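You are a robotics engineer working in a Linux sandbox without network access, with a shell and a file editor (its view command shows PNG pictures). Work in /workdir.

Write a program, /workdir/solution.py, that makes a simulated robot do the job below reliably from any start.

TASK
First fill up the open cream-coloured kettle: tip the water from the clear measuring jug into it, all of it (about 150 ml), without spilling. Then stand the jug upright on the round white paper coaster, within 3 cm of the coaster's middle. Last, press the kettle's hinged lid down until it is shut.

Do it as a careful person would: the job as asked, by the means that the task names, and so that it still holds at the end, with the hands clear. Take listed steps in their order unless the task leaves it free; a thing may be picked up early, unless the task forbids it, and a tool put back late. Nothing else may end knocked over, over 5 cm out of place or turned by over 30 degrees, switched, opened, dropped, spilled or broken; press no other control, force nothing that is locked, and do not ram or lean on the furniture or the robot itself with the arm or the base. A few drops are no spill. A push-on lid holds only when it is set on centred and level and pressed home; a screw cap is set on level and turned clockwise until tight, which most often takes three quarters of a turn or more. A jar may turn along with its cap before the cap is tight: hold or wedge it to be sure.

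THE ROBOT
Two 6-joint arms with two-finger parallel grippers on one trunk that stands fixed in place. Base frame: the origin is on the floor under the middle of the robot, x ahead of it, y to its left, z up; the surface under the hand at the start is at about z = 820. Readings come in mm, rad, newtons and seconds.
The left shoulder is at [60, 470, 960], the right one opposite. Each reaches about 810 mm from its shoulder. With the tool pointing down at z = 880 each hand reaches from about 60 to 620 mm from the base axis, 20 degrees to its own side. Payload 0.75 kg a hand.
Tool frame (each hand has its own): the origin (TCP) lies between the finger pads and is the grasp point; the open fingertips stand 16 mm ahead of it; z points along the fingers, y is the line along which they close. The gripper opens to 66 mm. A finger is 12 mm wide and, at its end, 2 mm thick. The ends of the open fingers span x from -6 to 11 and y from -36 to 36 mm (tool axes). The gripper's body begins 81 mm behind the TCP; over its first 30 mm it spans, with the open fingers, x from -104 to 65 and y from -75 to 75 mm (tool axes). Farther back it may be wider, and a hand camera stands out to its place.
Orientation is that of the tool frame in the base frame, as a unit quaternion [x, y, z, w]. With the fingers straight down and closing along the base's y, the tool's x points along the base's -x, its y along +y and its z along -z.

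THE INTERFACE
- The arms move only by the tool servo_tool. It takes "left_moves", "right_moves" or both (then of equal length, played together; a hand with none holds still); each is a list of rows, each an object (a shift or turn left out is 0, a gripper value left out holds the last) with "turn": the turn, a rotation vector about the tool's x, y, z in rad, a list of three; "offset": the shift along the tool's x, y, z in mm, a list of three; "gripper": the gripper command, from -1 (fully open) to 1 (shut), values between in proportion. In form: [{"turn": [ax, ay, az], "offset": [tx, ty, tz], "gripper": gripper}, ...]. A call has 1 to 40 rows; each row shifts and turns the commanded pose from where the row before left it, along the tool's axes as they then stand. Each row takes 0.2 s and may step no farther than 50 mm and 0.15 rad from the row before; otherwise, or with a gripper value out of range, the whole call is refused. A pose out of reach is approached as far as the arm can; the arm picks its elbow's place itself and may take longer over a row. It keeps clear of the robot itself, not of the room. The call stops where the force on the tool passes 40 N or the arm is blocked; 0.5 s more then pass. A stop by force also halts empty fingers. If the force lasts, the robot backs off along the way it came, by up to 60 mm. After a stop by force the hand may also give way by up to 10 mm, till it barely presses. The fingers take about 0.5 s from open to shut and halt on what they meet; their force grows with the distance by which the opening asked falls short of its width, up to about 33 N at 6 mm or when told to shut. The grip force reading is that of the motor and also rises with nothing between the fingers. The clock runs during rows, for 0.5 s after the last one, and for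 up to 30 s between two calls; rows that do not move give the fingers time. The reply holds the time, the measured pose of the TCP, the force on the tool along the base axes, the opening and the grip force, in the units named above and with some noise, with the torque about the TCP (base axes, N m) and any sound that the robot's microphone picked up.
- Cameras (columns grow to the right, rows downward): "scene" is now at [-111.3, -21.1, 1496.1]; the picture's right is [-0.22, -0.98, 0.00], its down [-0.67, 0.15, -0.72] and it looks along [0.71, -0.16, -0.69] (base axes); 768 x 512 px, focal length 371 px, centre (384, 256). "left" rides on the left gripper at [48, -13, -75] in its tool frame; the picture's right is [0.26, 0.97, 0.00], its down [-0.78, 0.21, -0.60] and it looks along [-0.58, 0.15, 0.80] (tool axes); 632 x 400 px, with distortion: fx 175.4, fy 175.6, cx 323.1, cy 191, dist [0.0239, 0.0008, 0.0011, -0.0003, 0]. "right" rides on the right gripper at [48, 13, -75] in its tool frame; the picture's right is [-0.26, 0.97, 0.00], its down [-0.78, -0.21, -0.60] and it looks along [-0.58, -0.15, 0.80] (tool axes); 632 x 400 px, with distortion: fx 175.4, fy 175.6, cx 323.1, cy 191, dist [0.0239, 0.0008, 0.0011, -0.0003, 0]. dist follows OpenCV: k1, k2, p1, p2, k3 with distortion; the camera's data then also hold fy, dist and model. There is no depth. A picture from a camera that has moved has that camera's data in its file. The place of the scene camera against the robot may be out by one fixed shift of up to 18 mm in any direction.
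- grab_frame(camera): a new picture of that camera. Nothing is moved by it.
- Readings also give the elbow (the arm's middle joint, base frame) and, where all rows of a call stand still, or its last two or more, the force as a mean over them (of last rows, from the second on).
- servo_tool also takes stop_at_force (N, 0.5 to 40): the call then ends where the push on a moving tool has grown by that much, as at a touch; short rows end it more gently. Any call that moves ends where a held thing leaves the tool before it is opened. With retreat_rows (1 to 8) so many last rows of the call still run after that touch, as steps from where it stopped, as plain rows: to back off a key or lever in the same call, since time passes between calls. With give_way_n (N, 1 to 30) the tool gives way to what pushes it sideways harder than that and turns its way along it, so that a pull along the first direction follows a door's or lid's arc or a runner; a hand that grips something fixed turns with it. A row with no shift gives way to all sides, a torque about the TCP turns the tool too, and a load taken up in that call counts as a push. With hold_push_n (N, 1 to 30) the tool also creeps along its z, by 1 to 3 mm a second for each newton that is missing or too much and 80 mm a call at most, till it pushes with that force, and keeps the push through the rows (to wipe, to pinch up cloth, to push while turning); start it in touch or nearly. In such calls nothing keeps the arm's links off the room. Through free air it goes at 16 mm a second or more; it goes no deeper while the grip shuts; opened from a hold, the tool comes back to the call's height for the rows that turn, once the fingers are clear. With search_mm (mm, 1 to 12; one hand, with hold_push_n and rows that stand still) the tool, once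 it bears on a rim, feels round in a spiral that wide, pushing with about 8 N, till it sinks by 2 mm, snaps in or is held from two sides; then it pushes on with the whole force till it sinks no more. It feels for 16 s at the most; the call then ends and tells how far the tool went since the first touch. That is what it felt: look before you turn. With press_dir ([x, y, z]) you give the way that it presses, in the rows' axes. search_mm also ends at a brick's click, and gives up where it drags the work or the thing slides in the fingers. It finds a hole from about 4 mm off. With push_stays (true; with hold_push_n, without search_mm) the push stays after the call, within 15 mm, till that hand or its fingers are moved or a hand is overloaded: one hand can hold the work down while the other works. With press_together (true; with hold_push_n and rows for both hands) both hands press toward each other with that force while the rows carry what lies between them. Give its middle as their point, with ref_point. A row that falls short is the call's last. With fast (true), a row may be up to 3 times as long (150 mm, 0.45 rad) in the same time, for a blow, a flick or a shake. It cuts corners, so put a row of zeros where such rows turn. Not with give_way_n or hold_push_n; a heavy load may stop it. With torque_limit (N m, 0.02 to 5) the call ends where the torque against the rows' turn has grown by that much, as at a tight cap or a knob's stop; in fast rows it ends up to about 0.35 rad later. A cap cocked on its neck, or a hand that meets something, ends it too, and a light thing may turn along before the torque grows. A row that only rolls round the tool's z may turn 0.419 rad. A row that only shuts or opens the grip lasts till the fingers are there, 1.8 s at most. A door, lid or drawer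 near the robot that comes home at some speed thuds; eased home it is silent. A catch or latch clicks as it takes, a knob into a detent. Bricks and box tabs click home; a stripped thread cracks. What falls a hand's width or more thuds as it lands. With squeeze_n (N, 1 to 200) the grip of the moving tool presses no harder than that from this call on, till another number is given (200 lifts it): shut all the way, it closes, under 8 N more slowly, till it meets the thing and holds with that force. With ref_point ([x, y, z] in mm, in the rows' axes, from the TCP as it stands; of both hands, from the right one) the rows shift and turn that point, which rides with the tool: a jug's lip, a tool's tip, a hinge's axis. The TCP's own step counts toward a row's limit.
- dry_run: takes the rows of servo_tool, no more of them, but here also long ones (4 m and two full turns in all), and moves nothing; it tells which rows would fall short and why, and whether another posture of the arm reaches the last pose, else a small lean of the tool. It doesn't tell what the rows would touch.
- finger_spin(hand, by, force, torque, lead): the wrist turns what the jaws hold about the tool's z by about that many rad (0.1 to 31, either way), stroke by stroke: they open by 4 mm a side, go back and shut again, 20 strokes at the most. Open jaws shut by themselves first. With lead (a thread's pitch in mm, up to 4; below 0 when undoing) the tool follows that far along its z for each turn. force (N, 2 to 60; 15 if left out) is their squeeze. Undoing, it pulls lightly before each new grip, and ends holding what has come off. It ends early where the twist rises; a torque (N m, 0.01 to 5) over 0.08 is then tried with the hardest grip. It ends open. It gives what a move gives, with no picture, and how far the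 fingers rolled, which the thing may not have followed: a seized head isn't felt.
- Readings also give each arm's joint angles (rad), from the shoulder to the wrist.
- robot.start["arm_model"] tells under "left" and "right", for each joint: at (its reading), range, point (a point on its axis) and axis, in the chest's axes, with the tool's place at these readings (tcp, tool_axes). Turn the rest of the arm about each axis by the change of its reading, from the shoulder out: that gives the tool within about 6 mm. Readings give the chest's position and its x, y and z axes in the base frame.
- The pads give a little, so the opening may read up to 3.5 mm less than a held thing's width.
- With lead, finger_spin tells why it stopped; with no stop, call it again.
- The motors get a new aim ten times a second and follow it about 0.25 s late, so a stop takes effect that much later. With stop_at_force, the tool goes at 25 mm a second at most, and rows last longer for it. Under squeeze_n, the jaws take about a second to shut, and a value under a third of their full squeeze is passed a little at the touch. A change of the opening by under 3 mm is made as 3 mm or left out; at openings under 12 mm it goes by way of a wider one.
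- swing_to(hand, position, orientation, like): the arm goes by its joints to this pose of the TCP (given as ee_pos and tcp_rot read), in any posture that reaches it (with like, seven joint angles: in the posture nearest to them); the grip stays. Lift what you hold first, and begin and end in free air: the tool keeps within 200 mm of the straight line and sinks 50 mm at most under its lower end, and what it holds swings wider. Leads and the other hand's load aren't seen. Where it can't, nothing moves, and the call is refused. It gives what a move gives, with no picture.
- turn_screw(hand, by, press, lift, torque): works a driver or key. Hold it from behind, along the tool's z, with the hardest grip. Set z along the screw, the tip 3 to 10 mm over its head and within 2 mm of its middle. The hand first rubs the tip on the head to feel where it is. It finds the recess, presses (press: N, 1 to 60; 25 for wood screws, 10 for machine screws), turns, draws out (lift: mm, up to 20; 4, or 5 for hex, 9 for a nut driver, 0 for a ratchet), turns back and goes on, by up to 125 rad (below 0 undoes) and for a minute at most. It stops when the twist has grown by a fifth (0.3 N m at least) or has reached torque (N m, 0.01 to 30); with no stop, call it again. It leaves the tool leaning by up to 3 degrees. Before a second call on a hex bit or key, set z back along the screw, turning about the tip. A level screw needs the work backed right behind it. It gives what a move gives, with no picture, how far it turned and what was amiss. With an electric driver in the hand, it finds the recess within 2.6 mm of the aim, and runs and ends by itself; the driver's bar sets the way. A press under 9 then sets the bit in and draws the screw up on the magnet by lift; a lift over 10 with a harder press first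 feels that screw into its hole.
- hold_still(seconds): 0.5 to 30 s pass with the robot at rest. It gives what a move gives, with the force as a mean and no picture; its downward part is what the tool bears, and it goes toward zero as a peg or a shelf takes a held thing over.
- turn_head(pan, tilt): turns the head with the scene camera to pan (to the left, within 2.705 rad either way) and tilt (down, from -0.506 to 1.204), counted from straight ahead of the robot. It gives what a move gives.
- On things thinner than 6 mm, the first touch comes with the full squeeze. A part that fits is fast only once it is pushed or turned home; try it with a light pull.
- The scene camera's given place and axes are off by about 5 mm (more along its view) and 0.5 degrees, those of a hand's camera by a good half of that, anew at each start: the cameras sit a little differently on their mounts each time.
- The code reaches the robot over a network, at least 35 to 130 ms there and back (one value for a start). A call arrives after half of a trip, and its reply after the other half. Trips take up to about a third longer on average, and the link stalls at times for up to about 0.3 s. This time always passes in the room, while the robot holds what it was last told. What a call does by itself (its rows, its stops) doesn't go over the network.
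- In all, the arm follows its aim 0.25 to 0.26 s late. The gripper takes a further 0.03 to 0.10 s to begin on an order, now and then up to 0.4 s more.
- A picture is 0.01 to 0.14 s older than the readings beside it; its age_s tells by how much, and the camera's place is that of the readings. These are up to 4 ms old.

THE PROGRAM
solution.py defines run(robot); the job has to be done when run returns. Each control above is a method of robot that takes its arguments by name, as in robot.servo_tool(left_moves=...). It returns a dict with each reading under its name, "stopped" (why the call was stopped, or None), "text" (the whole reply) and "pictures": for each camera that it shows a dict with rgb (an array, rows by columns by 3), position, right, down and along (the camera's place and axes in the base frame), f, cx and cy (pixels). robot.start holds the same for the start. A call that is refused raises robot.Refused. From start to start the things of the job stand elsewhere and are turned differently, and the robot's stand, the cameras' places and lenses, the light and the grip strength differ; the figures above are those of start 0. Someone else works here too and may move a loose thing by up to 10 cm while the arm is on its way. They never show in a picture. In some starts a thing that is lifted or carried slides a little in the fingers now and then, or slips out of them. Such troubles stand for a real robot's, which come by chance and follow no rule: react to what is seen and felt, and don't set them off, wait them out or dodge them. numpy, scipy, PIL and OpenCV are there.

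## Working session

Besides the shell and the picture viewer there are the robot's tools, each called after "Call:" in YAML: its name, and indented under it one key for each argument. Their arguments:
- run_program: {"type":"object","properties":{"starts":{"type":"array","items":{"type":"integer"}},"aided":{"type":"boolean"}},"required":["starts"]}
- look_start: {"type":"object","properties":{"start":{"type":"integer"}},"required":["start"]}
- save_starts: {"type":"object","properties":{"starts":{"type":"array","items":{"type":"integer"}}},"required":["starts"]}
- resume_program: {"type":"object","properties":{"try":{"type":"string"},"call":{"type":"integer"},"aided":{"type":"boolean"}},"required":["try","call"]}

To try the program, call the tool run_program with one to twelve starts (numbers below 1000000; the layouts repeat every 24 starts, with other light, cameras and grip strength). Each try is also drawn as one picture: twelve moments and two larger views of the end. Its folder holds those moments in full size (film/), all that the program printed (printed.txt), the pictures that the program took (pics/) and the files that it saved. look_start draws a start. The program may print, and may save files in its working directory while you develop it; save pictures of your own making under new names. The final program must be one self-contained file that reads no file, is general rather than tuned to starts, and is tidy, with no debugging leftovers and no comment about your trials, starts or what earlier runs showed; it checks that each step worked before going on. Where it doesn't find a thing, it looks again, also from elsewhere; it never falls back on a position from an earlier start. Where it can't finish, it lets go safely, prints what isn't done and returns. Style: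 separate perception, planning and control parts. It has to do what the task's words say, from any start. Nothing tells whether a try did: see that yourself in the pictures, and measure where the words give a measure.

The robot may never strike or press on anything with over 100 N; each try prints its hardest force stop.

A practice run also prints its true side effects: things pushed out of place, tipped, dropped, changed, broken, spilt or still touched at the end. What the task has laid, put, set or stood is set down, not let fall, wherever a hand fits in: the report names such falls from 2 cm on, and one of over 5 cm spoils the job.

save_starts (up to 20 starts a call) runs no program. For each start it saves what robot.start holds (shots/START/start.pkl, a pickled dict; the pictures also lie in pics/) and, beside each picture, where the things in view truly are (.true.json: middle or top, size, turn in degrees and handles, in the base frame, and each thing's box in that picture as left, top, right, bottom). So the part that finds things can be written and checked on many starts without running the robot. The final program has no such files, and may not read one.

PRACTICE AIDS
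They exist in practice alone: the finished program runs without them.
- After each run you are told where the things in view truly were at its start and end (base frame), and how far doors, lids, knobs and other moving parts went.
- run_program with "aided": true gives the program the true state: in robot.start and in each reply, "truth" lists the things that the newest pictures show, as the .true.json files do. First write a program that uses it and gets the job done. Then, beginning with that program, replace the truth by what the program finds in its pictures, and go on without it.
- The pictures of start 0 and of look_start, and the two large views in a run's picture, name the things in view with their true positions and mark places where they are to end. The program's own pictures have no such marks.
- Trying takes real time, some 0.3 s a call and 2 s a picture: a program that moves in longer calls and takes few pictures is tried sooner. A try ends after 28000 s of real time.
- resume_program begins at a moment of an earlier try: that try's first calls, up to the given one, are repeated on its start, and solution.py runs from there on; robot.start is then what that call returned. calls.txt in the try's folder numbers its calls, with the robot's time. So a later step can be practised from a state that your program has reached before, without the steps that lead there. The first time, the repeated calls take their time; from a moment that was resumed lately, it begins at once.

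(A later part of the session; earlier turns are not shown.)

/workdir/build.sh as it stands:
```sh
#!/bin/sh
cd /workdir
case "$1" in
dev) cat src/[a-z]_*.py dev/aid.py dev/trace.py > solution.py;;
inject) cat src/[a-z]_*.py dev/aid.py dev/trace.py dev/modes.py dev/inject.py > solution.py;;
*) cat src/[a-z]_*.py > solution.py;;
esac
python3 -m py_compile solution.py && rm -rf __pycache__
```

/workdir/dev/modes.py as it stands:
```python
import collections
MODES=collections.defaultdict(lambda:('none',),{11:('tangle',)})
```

Call:
run_program:
  starts: [336,337,338,339,340,341,342,343,344,345,346,347]

```text
start 336: the program ran to its end; ended at 182 s after 103 calls; force stops 0; side effects: none; picture: runs/028_start336/film.png
truly, at the start (base frame, mm): measuring jug middle [370.0, 144.0, 892.0], turned -90.0 degrees; kettle middle [475.0, -147.0, 918.0], turned 11.0 degrees; right coaster top [661.0, 212.0, 820.0], turned -172.0 degrees; kettle lid middle [496.0, -143.0, 1076.0], turned to 81.8 degrees (shut 0.0, open 82.0); cleaning cloth middle [447.0, 348.0, 823.0], its own corners [[337.0, 463.0, 823.0], [331.0, 245.0, 823.0], [551.0, 238.0, 823.0], [557.0, 456.0, 823.0]], 100% lying open; mirror cloth middle [447.0, 608.0, 823.0], its own corners [[337.0, 723.0, 823.0], [330.0, 506.0, 823.0], [550.0, 498.0, 823.0], [557.0, 715.0, 823.0]], 100% lying open; mug middle [630.0, 440.0, 867.0], turned -20.0 degrees
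truly, at the end (base frame, mm): measuring jug middle [668.0, 201.0, 893.0], turned -98.0 degrees; kettle middle [475.0, -147.0, 918.0], turned 11.0 degrees; kettle lid middle [447.0, -152.0, 1019.0], turned to -0.0 degrees (shut 0.0, open 82.0); cleaning cloth middle [447.0, 348.0, 823.0], its own corners [[337.0, 463.0, 823.0], [331.0, 245.0, 823.0], [551.0, 238.0, 823.0], [557.0, 456.0, 823.0]], 100% lying open; mirror cloth middle [447.0, 608.0, 823.0], its own corners [[337.0, 723.0, 823.0], [330.0, 506.0, 823.0], [550.0, 498.0, 823.0], [557.0, 715.0, 823.0]], 100% lying open; mug middle [630.0, 440.0, 867.0], turned -20.0 degrees
truly, parts that move: kettle lid turns from 0 (shut) to 82 (open) degrees: 81.8 at the start, -0 to 81.8 on the way, -0 at the end; make-up mirror arm turns from 0 (shut) to 60 (open) degrees: 60 at the start, 60 to 60 on the way, 60 at the end; top linen drawer slides from 0 (shut) to 360 (open) mm: 0 at the start, 0 to 0 on the way, 0 at the end; make-up mirror turns from 0 (shut) to 35 (open) degrees: -0 at the start, -0 to -0 on the way, -0 at the end; small spray bottle trigger turns from 0 (shut) to 20 (open) degrees: -0 at the start, -0 to -0 on the way, -0 at the end; kettle switch turns from 0 (shut) to 14 (open) degrees: 0 at the start, 0 to 0 on the way, 0 at the end
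Done: fill the kettle
Done: stand the jug on the coaster
Done: shut the lid
Done: see that the jug is still on the coaster

start 337: the program ran to its end; ended at 179 s after 102 calls; force stops 0; side effects: none; picture: runs/028_start337/film.png
truly, at the start (base frame, mm): measuring jug middle [467.0, 21.0, 892.0], turned -90.0 degrees; kettle middle [489.0, -226.0, 918.0], turned 104.0 degrees; right coaster top [716.0, 202.0, 820.0], turned -161.0 degrees; kettle lid middle [483.0, -205.0, 1076.0], turned to 81.8 degrees (shut 0.0, open 82.0); make-up mirror arm middle [532.0, 582.0, 1380.0], turned to 60.0 degrees (shut 0.0, open 60.0); mirror cloth middle [447.0, 558.0, 823.0], its own corners [[337.0, 673.0, 823.0], [330.0, 456.0, 823.0], [550.0, 448.0, 823.0], [557.0, 665.0, 823.0]], 100% lying open; cleaning cloth middle [447.0, 298.0, 823.0], its own corners [[337.0, 413.0, 823.0], [331.0, 195.0, 823.0], [551.0, 188.0, 823.0], [557.0, 406.0, 823.0]], 100% lying open; make-up mirror middle [583.0, 552.0, 1480.0], turned to -0.0 degrees (shut 0.0, open 35.0); mug middle [630.0, 390.0, 867.0], turned -20.0 degrees
truly, at the end (base frame, mm): measuring jug middle [712.0, 192.0, 893.0], turned -142.0 degrees; kettle middle [489.0, -226.0, 918.0], turned 104.0 degrees; kettle lid middle [496.0, -253.0, 1019.0], turned to -0.0 degrees (shut 0.0, open 82.0); make-up mirror arm middle [532.0, 582.0, 1380.0], turned to 60.0 degrees (shut 0.0, open 60.0); mirror cloth middle [447.0, 558.0, 823.0], its own corners [[337.0, 673.0, 823.0], [330.0, 456.0, 823.0], [550.0, 448.0, 823.0], [557.0, 665.0, 823.0]], 100% lying open; cleaning cloth middle [447.0, 298.0, 823.0], its own corners [[337.0, 413.0, 823.0], [331.0, 195.0, 823.0], [551.0,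 188.0, 823.0], [557.0, 406.0, 823.0]], 100% lying open; make-up mirror middle [583.0, 552.0, 1480.0], turned to -0.0 degrees (shut 0.0, open 35.0); mug middle [630.0, 390.0, 867.0], turned -20.0 degrees
truly, parts that move: kettle lid turns from 0 (shut) to 82 (open) degrees: 81.8 at the start, -0 to 81.8 on the way, -0 at the end; make-up mirror arm turns from 0 (shut) to 60 (open) degrees: 60 at the start, 60 to 60 on the way, 60 at the end; make-up mirror turns from 0 (shut) to 35 (open) degrees: -0 at the start, -0 to -0 on the way, -0 at the end; kettle switch turns from 0 (shut) to 14 (open) degrees: 0 at the start, 0 to 0 on the way, 0 at the end; top linen drawer slides from 0 (shut) to 360 (open) mm: 0 at the start, 0 to 0 on the way, 0 at the end; hair dryer switch slides from 0 (shut) to 16 (open) mm: -0 at the start, -0 to -0 on the way, -0 at the end; small spray bottle trigger turns from 0 (shut) to 20 (open) degrees: -0 at the start, -0 to -0 on the way, -0 at the end
Done: fill the kettle
Done: stand the jug on the coaster
Done: shut the lid
Done: see that the jug is still on the coaster

start 338: the program ran to its end; ended at 143 s after 75 calls; force stops 0; side effects: none; picture: runs/028_start338/film.png
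truly, at the start (base frame, mm): measuring jug middle [270.0, 165.0, 892.0], turned -90.0 degrees; kettle middle [377.0, -82.0, 918.0], turned 19.0 degrees; right coaster top [479.0, 226.0, 820.0], turned 112.0 degrees; kettle lid middle [397.0, -74.0, 1076.0], turned to 81.8 degrees (shut 0.0, open 82.0); make-up mirror arm middle [432.0, 682.0, 1380.0], turned to 60.0 degrees (shut 0.0, open 60.0); cleaning cloth middle [347.0, 398.0, 823.0], its own corners [[237.0, 513.0, 823.0], [231.0, 295.0, 823.0], [451.0, 288.0, 823.0], [457.0, 506.0, 823.0]], 100% lying open; mug middle [530.0, 490.0, 867.0], turned -20.0 degrees; mirror cloth middle [347.0, 658.0, 823.0], its own corners [[237.0, 773.0, 823.0], [230.0, 556.0, 823.0], [450.0, 548.0, 823.0], [457.0, 765.0, 823.0]], 100% lying open; spent reed middle [650.0, -452.0, 917.0], turned -90.0 degrees
truly, at the end (base frame, mm): measuring jug middle [474.0, 226.0, 893.0], turned -177.0 degrees; kettle middle [377.0, -82.0, 918.0], turned 19.0 degrees; kettle lid middle [350.0, -90.0, 1019.0], turned to -0.0 degrees (shut 0.0, open 82.0); make-up mirror arm middle [432.0, 682.0, 1380.0], turned to 60.0 degrees (shut 0.0, open 60.0); cleaning cloth middle [347.0, 398.0, 823.0], its own corners [[237.0, 513.0, 823.0], [231.0, 295.0, 823.0], [451.0, 288.0, 823.0], [457.0, 506.0, 823.0]], 100% lying open; mug middle [530.0, 490.0, 867.0], turned -20.0 degrees; mirror cloth middle [347.0, 658.0, 823.0], its own corners [[237.0, 773.0, 823.0], [230.0, 556.0, 823.0], [450.0, 548.0, 823.0], [457.0, 765.0, 823.0]], 100% lying open; spent reed middle [650.0, -452.0, 917.0], turned -90.0 degrees
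truly, parts that move: kettle lid turns from 0 (shut) to 82 (open) degrees: 81.8 at the start, -0 to 81.8 on the way, -0 at the end; make-up mirror arm turns from 0 (shut) to 60 (open) degrees: 60 at the start, 60 to 60 on the way, 60 at the end; kettle switch turns from 0 (shut) to 14 (open) degrees: 0 at the start, 0 to 0 on the way, 0 at the end; hair dryer switch slides from 0 (shut) to 16 (open) mm: -0 at the start, -0 to -0 on the way, -0 at the end; top linen drawer slides from 0 (shut) to 360 (open) mm: 0 at the start, 0 to 0 on the way, 0 at the end; make-up mirror turns from 0 (shut) to 35 (open) degrees: -0 at the start, -0 to -0 on the way, -0 at the end; small spray bottle trigger turns from 0 (shut) to 20 (open) degrees: -0 at the start, -0 to -0 on the way, -0 at the end
Done: fill the kettle
Done: stand the jug on the coaster
Done: shut the lid
Done: see that the jug is still on the coaster

start 339: the program ran to its end; ended at 140 s after 75 calls; force stops 0; side effects: none; picture: runs/028_start339/film.png
truly, at the start (base frame, mm): measuring jug middle [337.0, 170.0, 892.0], turned -90.0 degrees; kettle middle [377.0, -73.0, 918.0], turned -72.0 degrees; right coaster top [585.0, 259.0, 820.0], turned 146.0 degrees; kettle lid middle [384.0, -93.0, 1076.0], turned to 81.8 degrees (shut 0.0, open 82.0); make-up mirror arm middle [432.0, 682.0, 1380.0], turned to 60.0 degrees (shut 0.0, open 60.0); cleaning cloth middle [347.0, 398.0, 823.0], its own corners [[237.0, 513.0, 823.0], [231.0, 295.0, 823.0], [451.0, 288.0, 823.0], [457.0, 506.0, 823.0]], 100% lying open; mug middle [530.0, 490.0, 867.0], turned -20.0 degrees; mirror cloth middle [347.0, 658.0, 823.0], its own corners [[237.0, 773.0, 823.0], [230.0, 556.0, 823.0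], [450.0, 548.0, 823.0], [457.0, 765.0, 823.0]], 100% lying open; spent reed middle [650.0, -452.0, 917.0], turned -90.0 degrees
truly, at the end (base frame, mm): measuring jug middle [576.0, 260.0, 893.0], turned -170.0 degrees; kettle middle [377.0, -73.0, 918.0], turned -72.0 degrees; kettle lid middle [369.0, -46.0, 1019.0], turned to -0.0 degrees (shut 0.0, open 82.0); make-up mirror arm middle [432.0, 682.0, 1380.0], turned to 60.0 degrees (shut 0.0, open 60.0); cleaning cloth middle [347.0, 398.0, 823.0], its own corners [[237.0, 513.0, 823.0], [231.0, 295.0, 823.0], [451.0, 288.0, 823.0], [457.0, 506.0, 823.0]], 100% lying open; mug middle [530.0, 490.0, 867.0], turned -20.0 degrees; mirror cloth middle [347.0, 658.0, 823.0], its own corners [[237.0, 773.0, 823.0], [230.0, 556.0, 823.0], [450.0, 548.0, 823.0], [457.0, 765.0, 823.0]], 100% lying open; spent reed middle [650.0, -452.0, 917.0], turned -90.0 degrees
truly, parts that move: kettle lid turns from 0 (shut) to 82 (open) degrees: 81.8 at the start, -0 to 81.8 on the way, -0 at the end; make-up mirror arm turns from 0 (shut) to 60 (open) degrees: 60 at the start, 60 to 60 on the way, 60 at the end; kettle switch turns from 0 (shut) to 14 (open) degrees: 0 at the start, 0 to 0 on the way, 0 at the end; small spray bottle trigger turns from 0 (shut) to 20 (open) degrees: -0 at the start, -0 to -0 on the way, -0 at the end; make-up mirror turns from 0 (shut) to 35 (open) degrees: -0 at the start, -0 to -0 on the way, -0 at the end; hair dryer switch slides from 0 (shut) to 16 (open) mm: -0 at the start, -0 to -0 on the way, -0 at the end
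Done: fill the kettle
Done: stand the jug on the coaster
Done: shut the lid
Done: see that the jug is still on the coaster

start 340: the program ran to its end; ended at 241 s after 135 calls; force stops 0; side effects: none; picture: runs/028_start340/film.png
truly, at the start (base frame, mm): measuring jug middle [361.0, 112.0, 892.0], turned -90.0 degrees; kettle middle [407.0, -145.0, 918.0], turned 44.0 degrees; right coaster top [662.0, 180.0, 820.0], turned -148.0 degrees; kettle lid middle [422.0, -130.0, 1076.0], turned to 81.8 degrees (shut 0.0, open 82.0); cleaning cloth middle [447.0, 348.0, 823.0], its own corners [[337.0, 463.0, 823.0], [331.0, 245.0, 823.0], [551.0, 238.0, 823.0], [557.0, 456.0, 823.0]], 100% lying open; mirror cloth middle [447.0, 608.0, 823.0], its own corners [[337.0, 723.0, 823.0], [330.0, 506.0, 823.0], [550.0, 498.0, 823.0], [557.0, 715.0, 823.0]], 100% lying open; mug middle [630.0, 440.0, 867.0], turned -20.0 degrees
truly, at the end (base frame, mm): measuring jug middle [672.0, 170.0, 893.0], turned -98.0 degrees; kettle middle [407.0, -145.0, 918.0], turned 44.0 degrees; right coaster top [662.0, 180.0, 820.0], turned -148.0 degrees; kettle lid middle [386.0, -164.0, 1019.0], turned to -0.0 degrees (shut 0.0, open 82.0); mirror cloth middle [447.0, 608.0, 823.0], its own corners [[337.0, 723.0, 823.0], [330.0, 506.0, 823.0], [550.0, 498.0, 823.0], [557.0, 715.0, 823.0]], 100% lying open; cleaning cloth middle [447.0, 348.0, 823.0], its own corners [[337.0, 463.0, 823.0], [331.0, 245.0, 823.0], [551.0, 238.0, 823.0], [557.0, 456.0, 823.0]], 100% lying open; mug middle [630.0, 440.0, 867.0], turned -20.0 degrees
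truly, parts that move: kettle lid turns from 0 (shut) to 82 (open) degrees: 81.8 at the start, -0 to 81.8 on the way, -0 at the end; kettle switch turns from 0 (shut) to 14 (open) degrees: 0 at the start, 0 to 0 on the way, 0 at the end; make-up mirror arm turns from 0 (shut) to 60 (open) degrees: 60 at the start, 60 to 60 on the way, 60 at the end; make-up mirror turns from 0 (shut) to 35 (open) degrees: -0 at the start, -0 to -0 on the way, -0 at the end; top linen drawer slides from 0 (shut) to 360 (open) mm: 0 at the start, 0 to 0 on the way, 0 at the end; small spray bottle trigger turns from 0 (shut) to 20 (open) degrees: -0 at the start, -0 to -0 on the way, -0 at the end
Done: fill the kettle
Done: stand the jug on the coaster
Done: shut the lid
Done: see that the jug is still on the coaster

start 341: the program ran to its end; ended at 148 s after 75 calls; force stops 0; side effects: none; picture: runs/028_start341/film.png
truly, at the start (base frame, mm): measuring jug middle [379.0, 81.0, 892.0], turned -90.0 degrees; kettle middle [390.0, -161.0, 918.0], turned -64.0 degrees; right coaster top [596.0, 175.0, 820.0], turned 179.0 degrees; kettle lid middle [400.0, -180.0, 1076.0], turned to 81.8 degrees (shut 0.0, open 82.0); mirror cloth middle [397.0, 558.0, 823.0], its own corners [[287.0, 673.0, 823.0], [280.0, 456.0, 823.0], [500.0, 448.0, 823.0], [507.0, 665.0, 823.0]], 100% lying open; cleaning cloth middle [397.0, 298.0, 823.0], its own corners [[287.0, 413.0, 823.0], [281.0, 195.0, 823.0], [501.0, 188.0, 823.0], [507.0, 406.0, 823.0]], 100% lying open; kettle switch middle [314.0, -225.0, 842.0], turned to 0.0 degrees (shut 0.0, open 14.0); mug middle [580.0, 390.0, 867.0], turned -20.0 degrees
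truly, at the end (base frame, mm): measuring jug middle [595.0, 170.0, 893.0], turned -170.0 degrees; kettle middle [390.0, -161.0, 918.0], turned -64.0 degrees; kettle lid middle [378.0, -136.0, 1019.0], turned to -0.0 degrees (shut 0.0, open 82.0); mirror cloth middle [397.0, 558.0, 823.0], its own corners [[287.0, 673.0, 823.0], [280.0, 456.0, 823.0], [500.0, 448.0, 823.0], [507.0, 665.0, 823.0]], 100% lying open; cleaning cloth middle [397.0, 298.0, 823.0], its own corners [[287.0, 413.0, 823.0], [281.0, 195.0, 823.0], [501.0, 188.0, 823.0], [507.0, 406.0, 823.0]], 100% lying open; kettle switch middle [314.0, -225.0, 842.0], turned to 0.0 degrees (shut 0.0, open 14.0); mug middle [580.0, 390.0, 867.0], turned -20.0 degrees
truly, parts that move: kettle lid turns from 0 (shut) to 82 (open) degrees: 81.8 at the start, -0 to 81.8 on the way, -0 at the end; kettle switch turns from 0 (shut) to 14 (open) degrees: 0 at the start, 0 to 0 on the way, 0 at the end; top linen drawer slides from 0 (shut) to 360 (open) mm: 0 at the start, 0 to 0 on the way, 0 at the end; small spray bottle trigger turns from 0 (shut) to 20 (open) degrees: -0 at the start, -0 to -0 on the way, -0 at the end; make-up mirror arm turns from 0 (shut) to 60 (open) degrees: 60 at the start, 60 to 60 on the way, 60 at the end; make-up mirror turns from 0 (shut) to 35 (open) degrees: -0 at the start, -0 to -0 on the way, -0 at the end; hair dryer switch slides from 0 (shut) to 16 (open) mm: -0 at the start, -0 to -0 on the way, -0 at the end
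Done: fill the kettle
Done: stand the jug on the coaster
Done: shut the lid
Done: see that the jug is still on the coaster

start 342: the program ran to its end; ended at 206 s after 115 calls; force stops 0; side effects: none; picture: runs/028_start342/film.png
truly, at the start (base frame, mm): measuring jug middle [423.0, 180.0, 892.0], turned -90.0 degrees; kettle middle [373.0, -79.0, 918.0], turned -47.0 degrees; right coaster top [594.0, 316.0, 820.0], turned 2.0 degrees; kettle lid middle [388.0, -94.0, 1076.0], turned to 81.8 degrees (shut 0.0, open 82.0); cleaning cloth middle [397.0, 398.0, 823.0], its own corners [[287.0, 513.0, 823.0], [281.0, 295.0, 823.0], [501.0, 288.0, 823.0], [507.0, 506.0, 823.0]], 100% lying open; mirror cloth middle [397.0, 658.0, 823.0], its own corners [[287.0, 773.0, 823.0], [280.0, 556.0, 823.0], [500.0, 548.0, 823.0], [507.0, 765.0, 823.0]], 100% lying open; mug middle [580.0, 490.0, 867.0], turned -20.0 degrees; kettle switch middle [319.0, -163.0, 842.0], turned to 0.0 degrees (shut 0.0, open 14.0)
truly, at the end (base frame, mm): measuring jug middle [580.0, 320.0, 893.0], turned -146.0 degrees; kettle middle [373.0, -79.0, 918.0], turned -47.0 degrees; kettle lid middle [354.0, -58.0, 1019.0], turned to -0.0 degrees (shut 0.0, open 82.0); cleaning cloth middle [397.0, 398.0, 823.0], its own corners [[287.0, 513.0, 823.0], [281.0, 295.0, 823.0], [501.0, 288.0, 823.0], [507.0, 506.0, 823.0]], 100% lying open; mirror cloth middle [397.0, 658.0, 823.0], its own corners [[287.0, 773.0, 823.0], [280.0, 556.0, 823.0], [500.0, 548.0, 823.0], [507.0, 765.0, 823.0]], 100% lying open; mug middle [580.0, 490.0, 867.0], turned -20.0 degrees; kettle switch middle [319.0, -163.0, 842.0], turned to 0.0 degrees (shut 0.0, open 14.0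)
truly, parts that move: kettle lid turns from 0 (shut) to 82 (open) degrees: 81.8 at the start, -0 to 81.8 on the way, -0 at the end; kettle switch turns from 0 (shut) to 14 (open) degrees: 0 at the start, 0 to 0 on the way, 0 at the end; top linen drawer slides from 0 (shut) to 360 (open) mm: 0 at the start, 0 to 0 on the way, 0 at the end; small spray bottle trigger turns from 0 (shut) to 20 (open) degrees: -0 at the start, -0 to -0 on the way, -0 at the end; make-up mirror turns from 0 (shut) to 35 (open) degrees: -0 at the start, -0 to -0 on the way, -0 at the end; make-up mirror arm turns from 0 (shut) to 60 (open) degrees: 60 at the start, 60 to 60 on the way, 60 at the end; hair dryer switch slides from 0 (shut) to 16 (open) mm: -0 at the start, -0 to -0 on the way, -0 at the end
Done: fill the kettle
Done: stand the jug on the coaster
Done: shut the lid
Done: see that the jug is still on the coaster

start 343: the program ran to its end; ended at 172 s after 105 calls; force stops 0; side effects: none; picture: runs/028_start343/film.png
truly, at the start (base frame, mm): measuring jug middle [325.0, 31.0, 892.0], turned -90.0 degrees; kettle middle [516.0, -170.0, 918.0], turned 3.0 degrees; right coaster top [571.0, 193.0, 820.0], turned 81.0 degrees; kettle lid middle [538.0, -169.0, 1076.0], turned to 81.8 degrees (shut 0.0, open 82.0); make-up mirror arm middle [482.0, 582.0, 1380.0], turned to 60.0 degrees (shut 0.0, open 60.0); mirror cloth middle [397.0, 558.0, 823.0], its own corners [[287.0, 673.0, 823.0], [280.0, 456.0, 823.0], [500.0, 448.0, 823.0], [507.0, 665.0, 823.0]], 100% lying open; cleaning cloth middle [397.0, 298.0, 823.0], its own corners [[287.0, 413.0, 823.0], [281.0, 195.0, 823.0], [501.0, 188.0, 823.0], [507.0, 406.0, 823.0]], 100%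 lying open; mug middle [580.0, 390.0, 867.0], turned -20.0 degrees
truly, at the end (base frame, mm): measuring jug middle [565.0, 182.0, 893.0], turned -99.0 degrees; kettle middle [516.0, -170.0, 918.0], turned 3.0 degrees; kettle lid middle [488.0, -171.0, 1019.0], turned to -0.0 degrees (shut 0.0, open 82.0); make-up mirror arm middle [482.0, 582.0, 1380.0], turned to 60.0 degrees (shut 0.0, open 60.0); mirror cloth middle [397.0, 558.0, 823.0], its own corners [[287.0, 673.0, 823.0], [280.0, 456.0, 823.0], [500.0, 448.0, 823.0], [507.0, 665.0, 823.0]], 100% lying open; cleaning cloth middle [397.0, 298.0, 823.0], its own corners [[287.0, 413.0, 823.0], [281.0, 195.0, 823.0], [501.0, 188.0, 823.0], [507.0, 406.0, 823.0]], 100% lying open; mug middle [580.0, 390.0, 867.0], turned -20.0 degrees
truly, parts that move: kettle lid turns from 0 (shut) to 82 (open) degrees: 81.8 at the start, -0 to 81.8 on the way, -0 at the end; make-up mirror arm turns from 0 (shut) to 60 (open) degrees: 60 at the start, 60 to 60 on the way, 60 at the end; make-up mirror turns from 0 (shut) to 35 (open) degrees: -0 at the start, -0 to -0 on the way, -0 at the end; small spray bottle trigger turns from 0 (shut) to 20 (open) degrees: -0 at the start, -0 to -0 on the way, -0 at the end; top linen drawer slides from 0 (shut) to 360 (open) mm: 0 at the start, 0 to 0 on the way, 0 at the end; hair dryer switch slides from 0 (shut) to 16 (open) mm: -0 at the start, -0 to -0 on the way, -0 at the end; kettle switch turns from 0 (shut) to 14 (open) degrees: 0 at the start, 0 to 0 on the way, 0 at the end
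Done: fill the kettle
Done: stand the jug on the coaster
Done: shut the lid
Done: see that the jug is still on the coaster

start 344: the program ran to its end; ended at 242 s after 128 calls; force stops 0; side effects: none; picture: runs/028_start344/film.png
truly, at the start (base frame, mm): measuring jug middle [329.0, 121.0, 892.0], turned -90.0 degrees; kettle middle [447.0, -123.0, 918.0], turned -105.0 degrees; right coaster top [542.0, 169.0, 820.0], turned -179.0 degrees; kettle lid middle [441.0, -144.0, 1076.0], turned to 81.8 degrees (shut 0.0, open 82.0); cleaning cloth middle [397.0, 348.0, 823.0], its own corners [[287.0, 463.0, 823.0], [281.0, 245.0, 823.0], [501.0, 238.0, 823.0], [507.0, 456.0, 823.0]], 100% lying open; mirror cloth middle [397.0, 608.0, 823.0], its own corners [[287.0, 723.0, 823.0], [280.0, 506.0, 823.0], [500.0, 498.0, 823.0], [507.0, 715.0, 823.0]], 100% lying open; mug middle [580.0, 440.0, 867.0], turned -20.0 degrees
truly, at the end (base frame, mm): measuring jug middle [527.0, 167.0, 893.0], turned -179.0 degrees; kettle middle [447.0, -123.0, 918.0], turned -105.0 degrees; kettle lid middle [455.0, -96.0, 1019.0], turned to -0.0 degrees (shut 0.0, open 82.0); mirror cloth middle [397.0, 608.0, 823.0], its own corners [[287.0, 723.0, 823.0], [280.0, 506.0, 823.0], [500.0, 498.0, 823.0], [507.0, 715.0, 823.0]], 100% lying open; cleaning cloth middle [397.0, 348.0, 823.0], its own corners [[287.0, 463.0, 823.0], [281.0, 245.0, 823.0], [501.0, 238.0, 823.0], [507.0, 456.0, 823.0]], 100% lying open; mug middle [580.0, 440.0, 867.0], turned -20.0 degrees
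truly, parts that move: kettle lid turns from 0 (shut) to 82 (open) degrees: 81.8 at the start, -0 to 81.8 on the way, -0 at the end; kettle switch turns from 0 (shut) to 14 (open) degrees: 0 at the start, 0 to 0 on the way, 0 at the end; top linen drawer slides from 0 (shut) to 360 (open) mm: 0 at the start, 0 to 0 on the way, 0 at the end; make-up mirror arm turns from 0 (shut) to 60 (open) degrees: 60 at the start, 60 to 60 on the way, 60 at the end; make-up mirror turns from 0 (shut) to 35 (open) degrees: -0 at the start, -0 to -0 on the way, -0 at the end; small spray bottle trigger turns from 0 (shut) to 20 (open) degrees: -0 at the start, -0 to -0 on the way, -0 at the end; hair dryer switch slides from 0 (shut) to 16 (open) mm: -0 at the start, -0 to -0 on the way, -0 at the end
Done: fill the kettle
Done: stand the jug on the coaster
Done: shut the lid
Done: see that the jug is still on the coaster

start 345: the program ran to its end; ended at 137 s after 74 calls; force stops 0; side effects: none; picture: runs/028_start345/film.png
truly, at the start (base frame, mm): measuring jug middle [404.0, 164.0, 892.0], turned -90.0 degrees; kettle middle [342.0, -118.0, 918.0], turned -50.0 degrees; kettle lid middle [357.0, -134.0, 1076.0], turned to 81.8 degrees (shut 0.0, open 82.0); cleaning cloth middle [347.0, 398.0, 823.0], its own corners [[237.0, 513.0, 823.0], [231.0, 295.0, 823.0], [451.0, 288.0, 823.0], [457.0, 506.0, 823.0]], 100% lying open; mug middle [530.0, 490.0, 867.0], turned -20.0 degrees; mirror cloth middle [347.0, 658.0, 823.0], its own corners [[237.0, 773.0, 823.0], [230.0, 556.0, 823.0], [450.0, 548.0, 823.0], [457.0, 765.0, 823.0]], 100% lying open; kettle switch middle [284.0, -199.0, 842.0], turned to 0.0 degrees (shut 0.0, open 14.0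); spent reed middle [650.0, -452.0, 917.0], turned -90.0 degrees
truly, at the end (base frame, mm): measuring jug middle [563.0, 259.0, 893.0], turned -168.0 degrees; kettle middle [342.0, -118.0, 918.0], turned -50.0 degrees; right coaster top [566.0, 258.0, 820.0], turned 165.0 degrees; kettle lid middle [325.0, -96.0, 1019.0], turned to -0.0 degrees (shut 0.0, open 82.0); cleaning cloth middle [347.0, 398.0, 823.0], its own corners [[237.0, 513.0, 823.0], [231.0, 295.0, 823.0], [451.0, 288.0, 823.0], [457.0, 506.0, 823.0]], 100% lying open; mug middle [530.0, 490.0, 867.0], turned -20.0 degrees; mirror cloth middle [347.0, 658.0, 823.0], its own corners [[237.0, 773.0, 823.0], [230.0, 556.0, 823.0], [450.0, 548.0, 823.0], [457.0, 765.0, 823.0]], 100% lying open; spent reed middle [650.0, -452.0, 917.0], turned -90.0 degrees; kettle switch middle [284.0, -199.0, 842.0], turned to 0.0 degrees (shut 0.0, open 14.0)
truly, parts that move: kettle lid turns from 0 (shut) to 82 (open) degrees: 81.8 at the start, -0 to 81.8 on the way, -0 at the end; kettle switch turns from 0 (shut) to 14 (open) degrees: 0 at the start, 0 to 0 on the way, 0 at the end; small spray bottle trigger turns from 0 (shut) to 20 (open) degrees: -0 at the start, -0 to -0 on the way, -0 at the end; top linen drawer slides from 0 (shut) to 360 (open) mm: 0 at the start, 0 to 0 on the way, 0 at the end; hair dryer switch slides from 0 (shut) to 16 (open) mm: -0 at the start, -0 to -0 on the way, -0 at the end
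Done: fill the kettle
Done: stand the jug on the coaster
Done: shut the lid
Done: see that the jug is still on the coaster

start 346: the program ran to its end; ended at 173 s after 103 calls; force stops 0; side effects: none; picture: runs/028_start346/film.png
truly, at the start (base frame, mm): measuring jug middle [407.0, 104.0, 892.0], turned -90.0 degrees; kettle middle [493.0, -148.0, 918.0], turned 0.0 degrees; right coaster top [562.0, 176.0, 820.0], turned 109.0 degrees; kettle lid middle [515.0, -147.0, 1076.0], turned to 81.8 degrees (shut 0.0, open 82.0); make-up mirror arm middle [532.0, 632.0, 1380.0], turned to 60.0 degrees (shut 0.0, open 60.0); cleaning cloth middle [447.0, 348.0, 823.0], its own corners [[337.0, 463.0, 823.0], [331.0, 245.0, 823.0], [551.0, 238.0, 823.0], [557.0, 456.0, 823.0]], 100% lying open; mirror cloth middle [447.0, 608.0, 823.0], its own corners [[337.0, 723.0, 823.0], [330.0, 506.0, 823.0], [550.0, 498.0, 823.0], [557.0, 715.0, 823.0]], 100% lying open; mug middle [630.0, 440.0, 867.0], turned -20.0 degrees; make-up mirror middle [583.0, 602.0, 1480.0], turned to -0.0 degrees (shut 0.0, open 35.0)
truly, at the end (base frame, mm): measuring jug middle [558.0, 161.0, 893.0], turned -89.0 degrees; kettle middle [493.0, -148.0, 918.0], turned 0.0 degrees; right coaster top [562.0, 176.0, 820.0], turned 109.0 degrees; kettle lid middle [465.0, -147.0, 1019.0], turned to -0.0 degrees (shut 0.0, open 82.0); make-up mirror arm middle [532.0, 632.0, 1380.0], turned to 60.0 degrees (shut 0.0, open 60.0); cleaning cloth middle [447.0, 348.0, 823.0], its own corners [[337.0, 463.0, 823.0], [331.0, 245.0, 823.0], [551.0, 238.0, 823.0], [557.0, 456.0, 823.0]], 100% lying open; mirror cloth middle [447.0, 608.0, 823.0], its own corners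 [[337.0, 723.0, 823.0], [330.0, 506.0, 823.0], [550.0, 498.0, 823.0], [557.0, 715.0, 823.0]], 100% lying open; mug middle [630.0, 440.0, 867.0], turned -20.0 degrees; make-up mirror middle [583.0, 602.0, 1480.0], turned to -0.0 degrees (shut 0.0, open 35.0)
truly, parts that move: kettle lid turns from 0 (shut) to 82 (open) degrees: 81.8 at the start, -0 to 81.8 on the way, -0 at the end; make-up mirror arm turns from 0 (shut) to 60 (open) degrees: 60 at the start, 60 to 60 on the way, 60 at the end; make-up mirror turns from 0 (shut) to 35 (open) degrees: -0 at the start, -0 to -0 on the way, -0 at the end; top linen drawer slides from 0 (shut) to 360 (open) mm: 0 at the start, 0 to 0 on the way, 0 at the end; small spray bottle trigger turns from 0 (shut) to 20 (open) degrees: -0 at the start, -0 to -0 on the way, -0 at the end; kettle switch turns from 0 (shut) to 14 (open) degrees: 0 at the start, 0 to 0 on the way, 0 at the end
Done: fill the kettle
Done: stand the jug on the coaster
Done: shut the lid
Done: see that the jug is still on the coaster

start 347: the program ran to its end; ended at 152 s after 81 calls; force stops 1, the hardest at 40 N; side effects: none; picture: runs/028_start347/film.png
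truly, at the start (base frame, mm): measuring jug middle [285.0, 65.0, 892.0], turned -90.0 degrees; kettle middle [306.0, -190.0, 918.0], turned -5.0 degrees; right coaster top [555.0, 167.0, 820.0], turned 98.0 degrees; kettle lid middle [328.0, -191.0, 1076.0], turned to 81.8 degrees (shut 0.0, open 82.0); mirror cloth middle [347.0, 558.0, 823.0], its own corners [[237.0, 673.0, 823.0], [230.0, 456.0, 823.0], [450.0, 448.0, 823.0], [457.0, 665.0, 823.0]], 100% lying open; kettle switch middle [322.0, -288.0, 842.0], turned to 0.0 degrees (shut 0.0, open 14.0); mug middle [530.0, 390.0, 867.0], turned -20.0 degrees; cleaning cloth middle [347.0, 298.0, 823.0], its own corners [[237.0, 413.0, 823.0], [231.0, 195.0, 823.0], [451.0, 188.0, 823.0], [457.0, 406.0, 823.0]], 100% lying open; spent reed middle [650.0, -552.0, 917.0], turned -90.0 degrees; hair dryer middle [636.0, -355.0, 857.0], turned -90.0 degrees
truly, at the end (base frame, mm): measuring jug middle [533.0, 158.0, 893.0], turned -161.0 degrees; kettle middle [306.0, -190.0, 918.0], turned -5.0 degrees; kettle lid middle [278.0, -187.0, 1019.0], turned to -0.0 degrees (shut 0.0, open 82.0); mirror cloth middle [347.0, 558.0, 823.0], its own corners [[237.0, 673.0, 823.0], [230.0, 456.0, 823.0], [450.0, 448.0, 823.0], [457.0, 665.0, 823.0]], 100% lying open; kettle switch middle [322.0, -288.0, 842.0], turned to 0.0 degrees (shut 0.0, open 14.0); mug middle [530.0, 390.0, 867.0], turned -20.0 degrees; cleaning cloth middle [347.0, 298.0, 823.0], its own corners [[237.0, 413.0, 823.0], [231.0, 195.0, 823.0], [451.0, 188.0, 823.0], [457.0, 406.0, 823.0]], 100% lying open; hair dryer middle [636.0, -355.0, 857.0], turned -90.0 degrees; spent reed middle [650.0, -552.0, 917.0], turned -90.0 degrees; hair dryer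 switch middle [657.0, -402.0, 869.0], slid to -0.0 (shut 0.0, open 16.0)
truly, parts that move: kettle lid turns from 0 (shut) to 82 (open) degrees: 81.8 at the start, -0 to 81.8 on the way, -0 at the end; kettle switch turns from 0 (shut) to 14 (open) degrees: 0 at the start, 0 to 0 on the way, 0 at the end; small spray bottle trigger turns from 0 (shut) to 20 (open) degrees: -0 at the start, -0 to -0 on the way, -0 at the end; make-up mirror turns from 0 (shut) to 35 (open) degrees: -0 at the start, -0 to -0 on the way, -0 at the end; hair dryer switch slides from 0 (shut) to 16 (open) mm: -0 at the start, -0 to -0 on the way, -0 at the end
Done: fill the kettle
Trouble: stopped in row 4 (left hand): the force on the tool passed its limit at 40 N (the readings are from after the stop); the commanded pose is now the measured one
Done: stand the jug on the coaster
Done: shut the lid
Done: see that the jug is still on the coaster
```

```bash
cd /workdir && ls && cp solution.py /tmp/sol_before.py && ./build.sh && cmp solution.py /tmp/sol_before.py && echo same && wc -l solution.py && ls runs | tail -15 && cat runs/028_start347/calls.txt | tail -50 && cat runs/028_start347/printed.txt
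```

```text
build.sh
dev
m1.png
m2.png
pics
runs
shots
solution.py
src
src_v011
src_v015
src_v018
src_v021
start0
same
1879 solution.py
025_start325
026_start325
027_start325
028_start336
028_start337
028_start338
028_start339
028_start340
028_start341
028_start342
028_start343
028_start344
028_start345
028_start346
028_start347
32 55.2 s grab_frame
33 56.3 s grab_frame
34 60.4 s servo_tool
35 60.5 s grab_frame
36 60.8 s grab_frame
37 61.9 s grab_frame
38 66.1 s servo_tool
39 66.2 s grab_frame
40 66.5 s grab_frame
41 67.6 s grab_frame
42 71.9 s servo_tool
43 74.5 s hold_still
44 74.6 s grab_frame
45 75.7 s grab_frame
46 80.3 s servo_tool
47 80.3 s grab_frame
48 86.0 s servo_tool
49 86.1 s grab_frame
50 88.8 s servo_tool
51 88.9 s grab_frame
52 89.2 s grab_frame
53 99.3 s servo_tool
54 101.5 s servo_tool
55 101.6 s grab_frame
56 101.9 s grab_frame
57 104.4 s servo_tool
58 104.5 s grab_frame
59 106.7 s servo_tool
60 107.7 s servo_tool
61 108.7 s servo_tool
62 109.7 s servo_tool
63 110.8 s servo_tool
64 112.4 s servo_tool
65 114.8 s servo_tool
66 121.9 s servo_tool
67 122.0 s grab_frame
68 122.6 s grab_frame
69 127.8 s servo_tool
70 127.8 s grab_frame
71 128.2 s grab_frame
72 133.8 s servo_tool
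73 133.9 s grab_frame
74 136.6 s servo_tool
75 138.0 s servo_tool
76 142.2 s servo_tool
77 144.0 s servo_tool
78 146.4 s servo_tool
79 151.2 s servo_tool
80 151.3 s grab_frame
81 151.9 s grab_frame
Done: fill the kettle
Trouble: stopped in row 4 (left hand): the force on the tool passed its limit at 40 N (the readings are from after the stop); the commanded pose is now the measured one
Done: stand the jug on the coaster
Done: shut the lid
Done: see that the jug is still on the coaster
```

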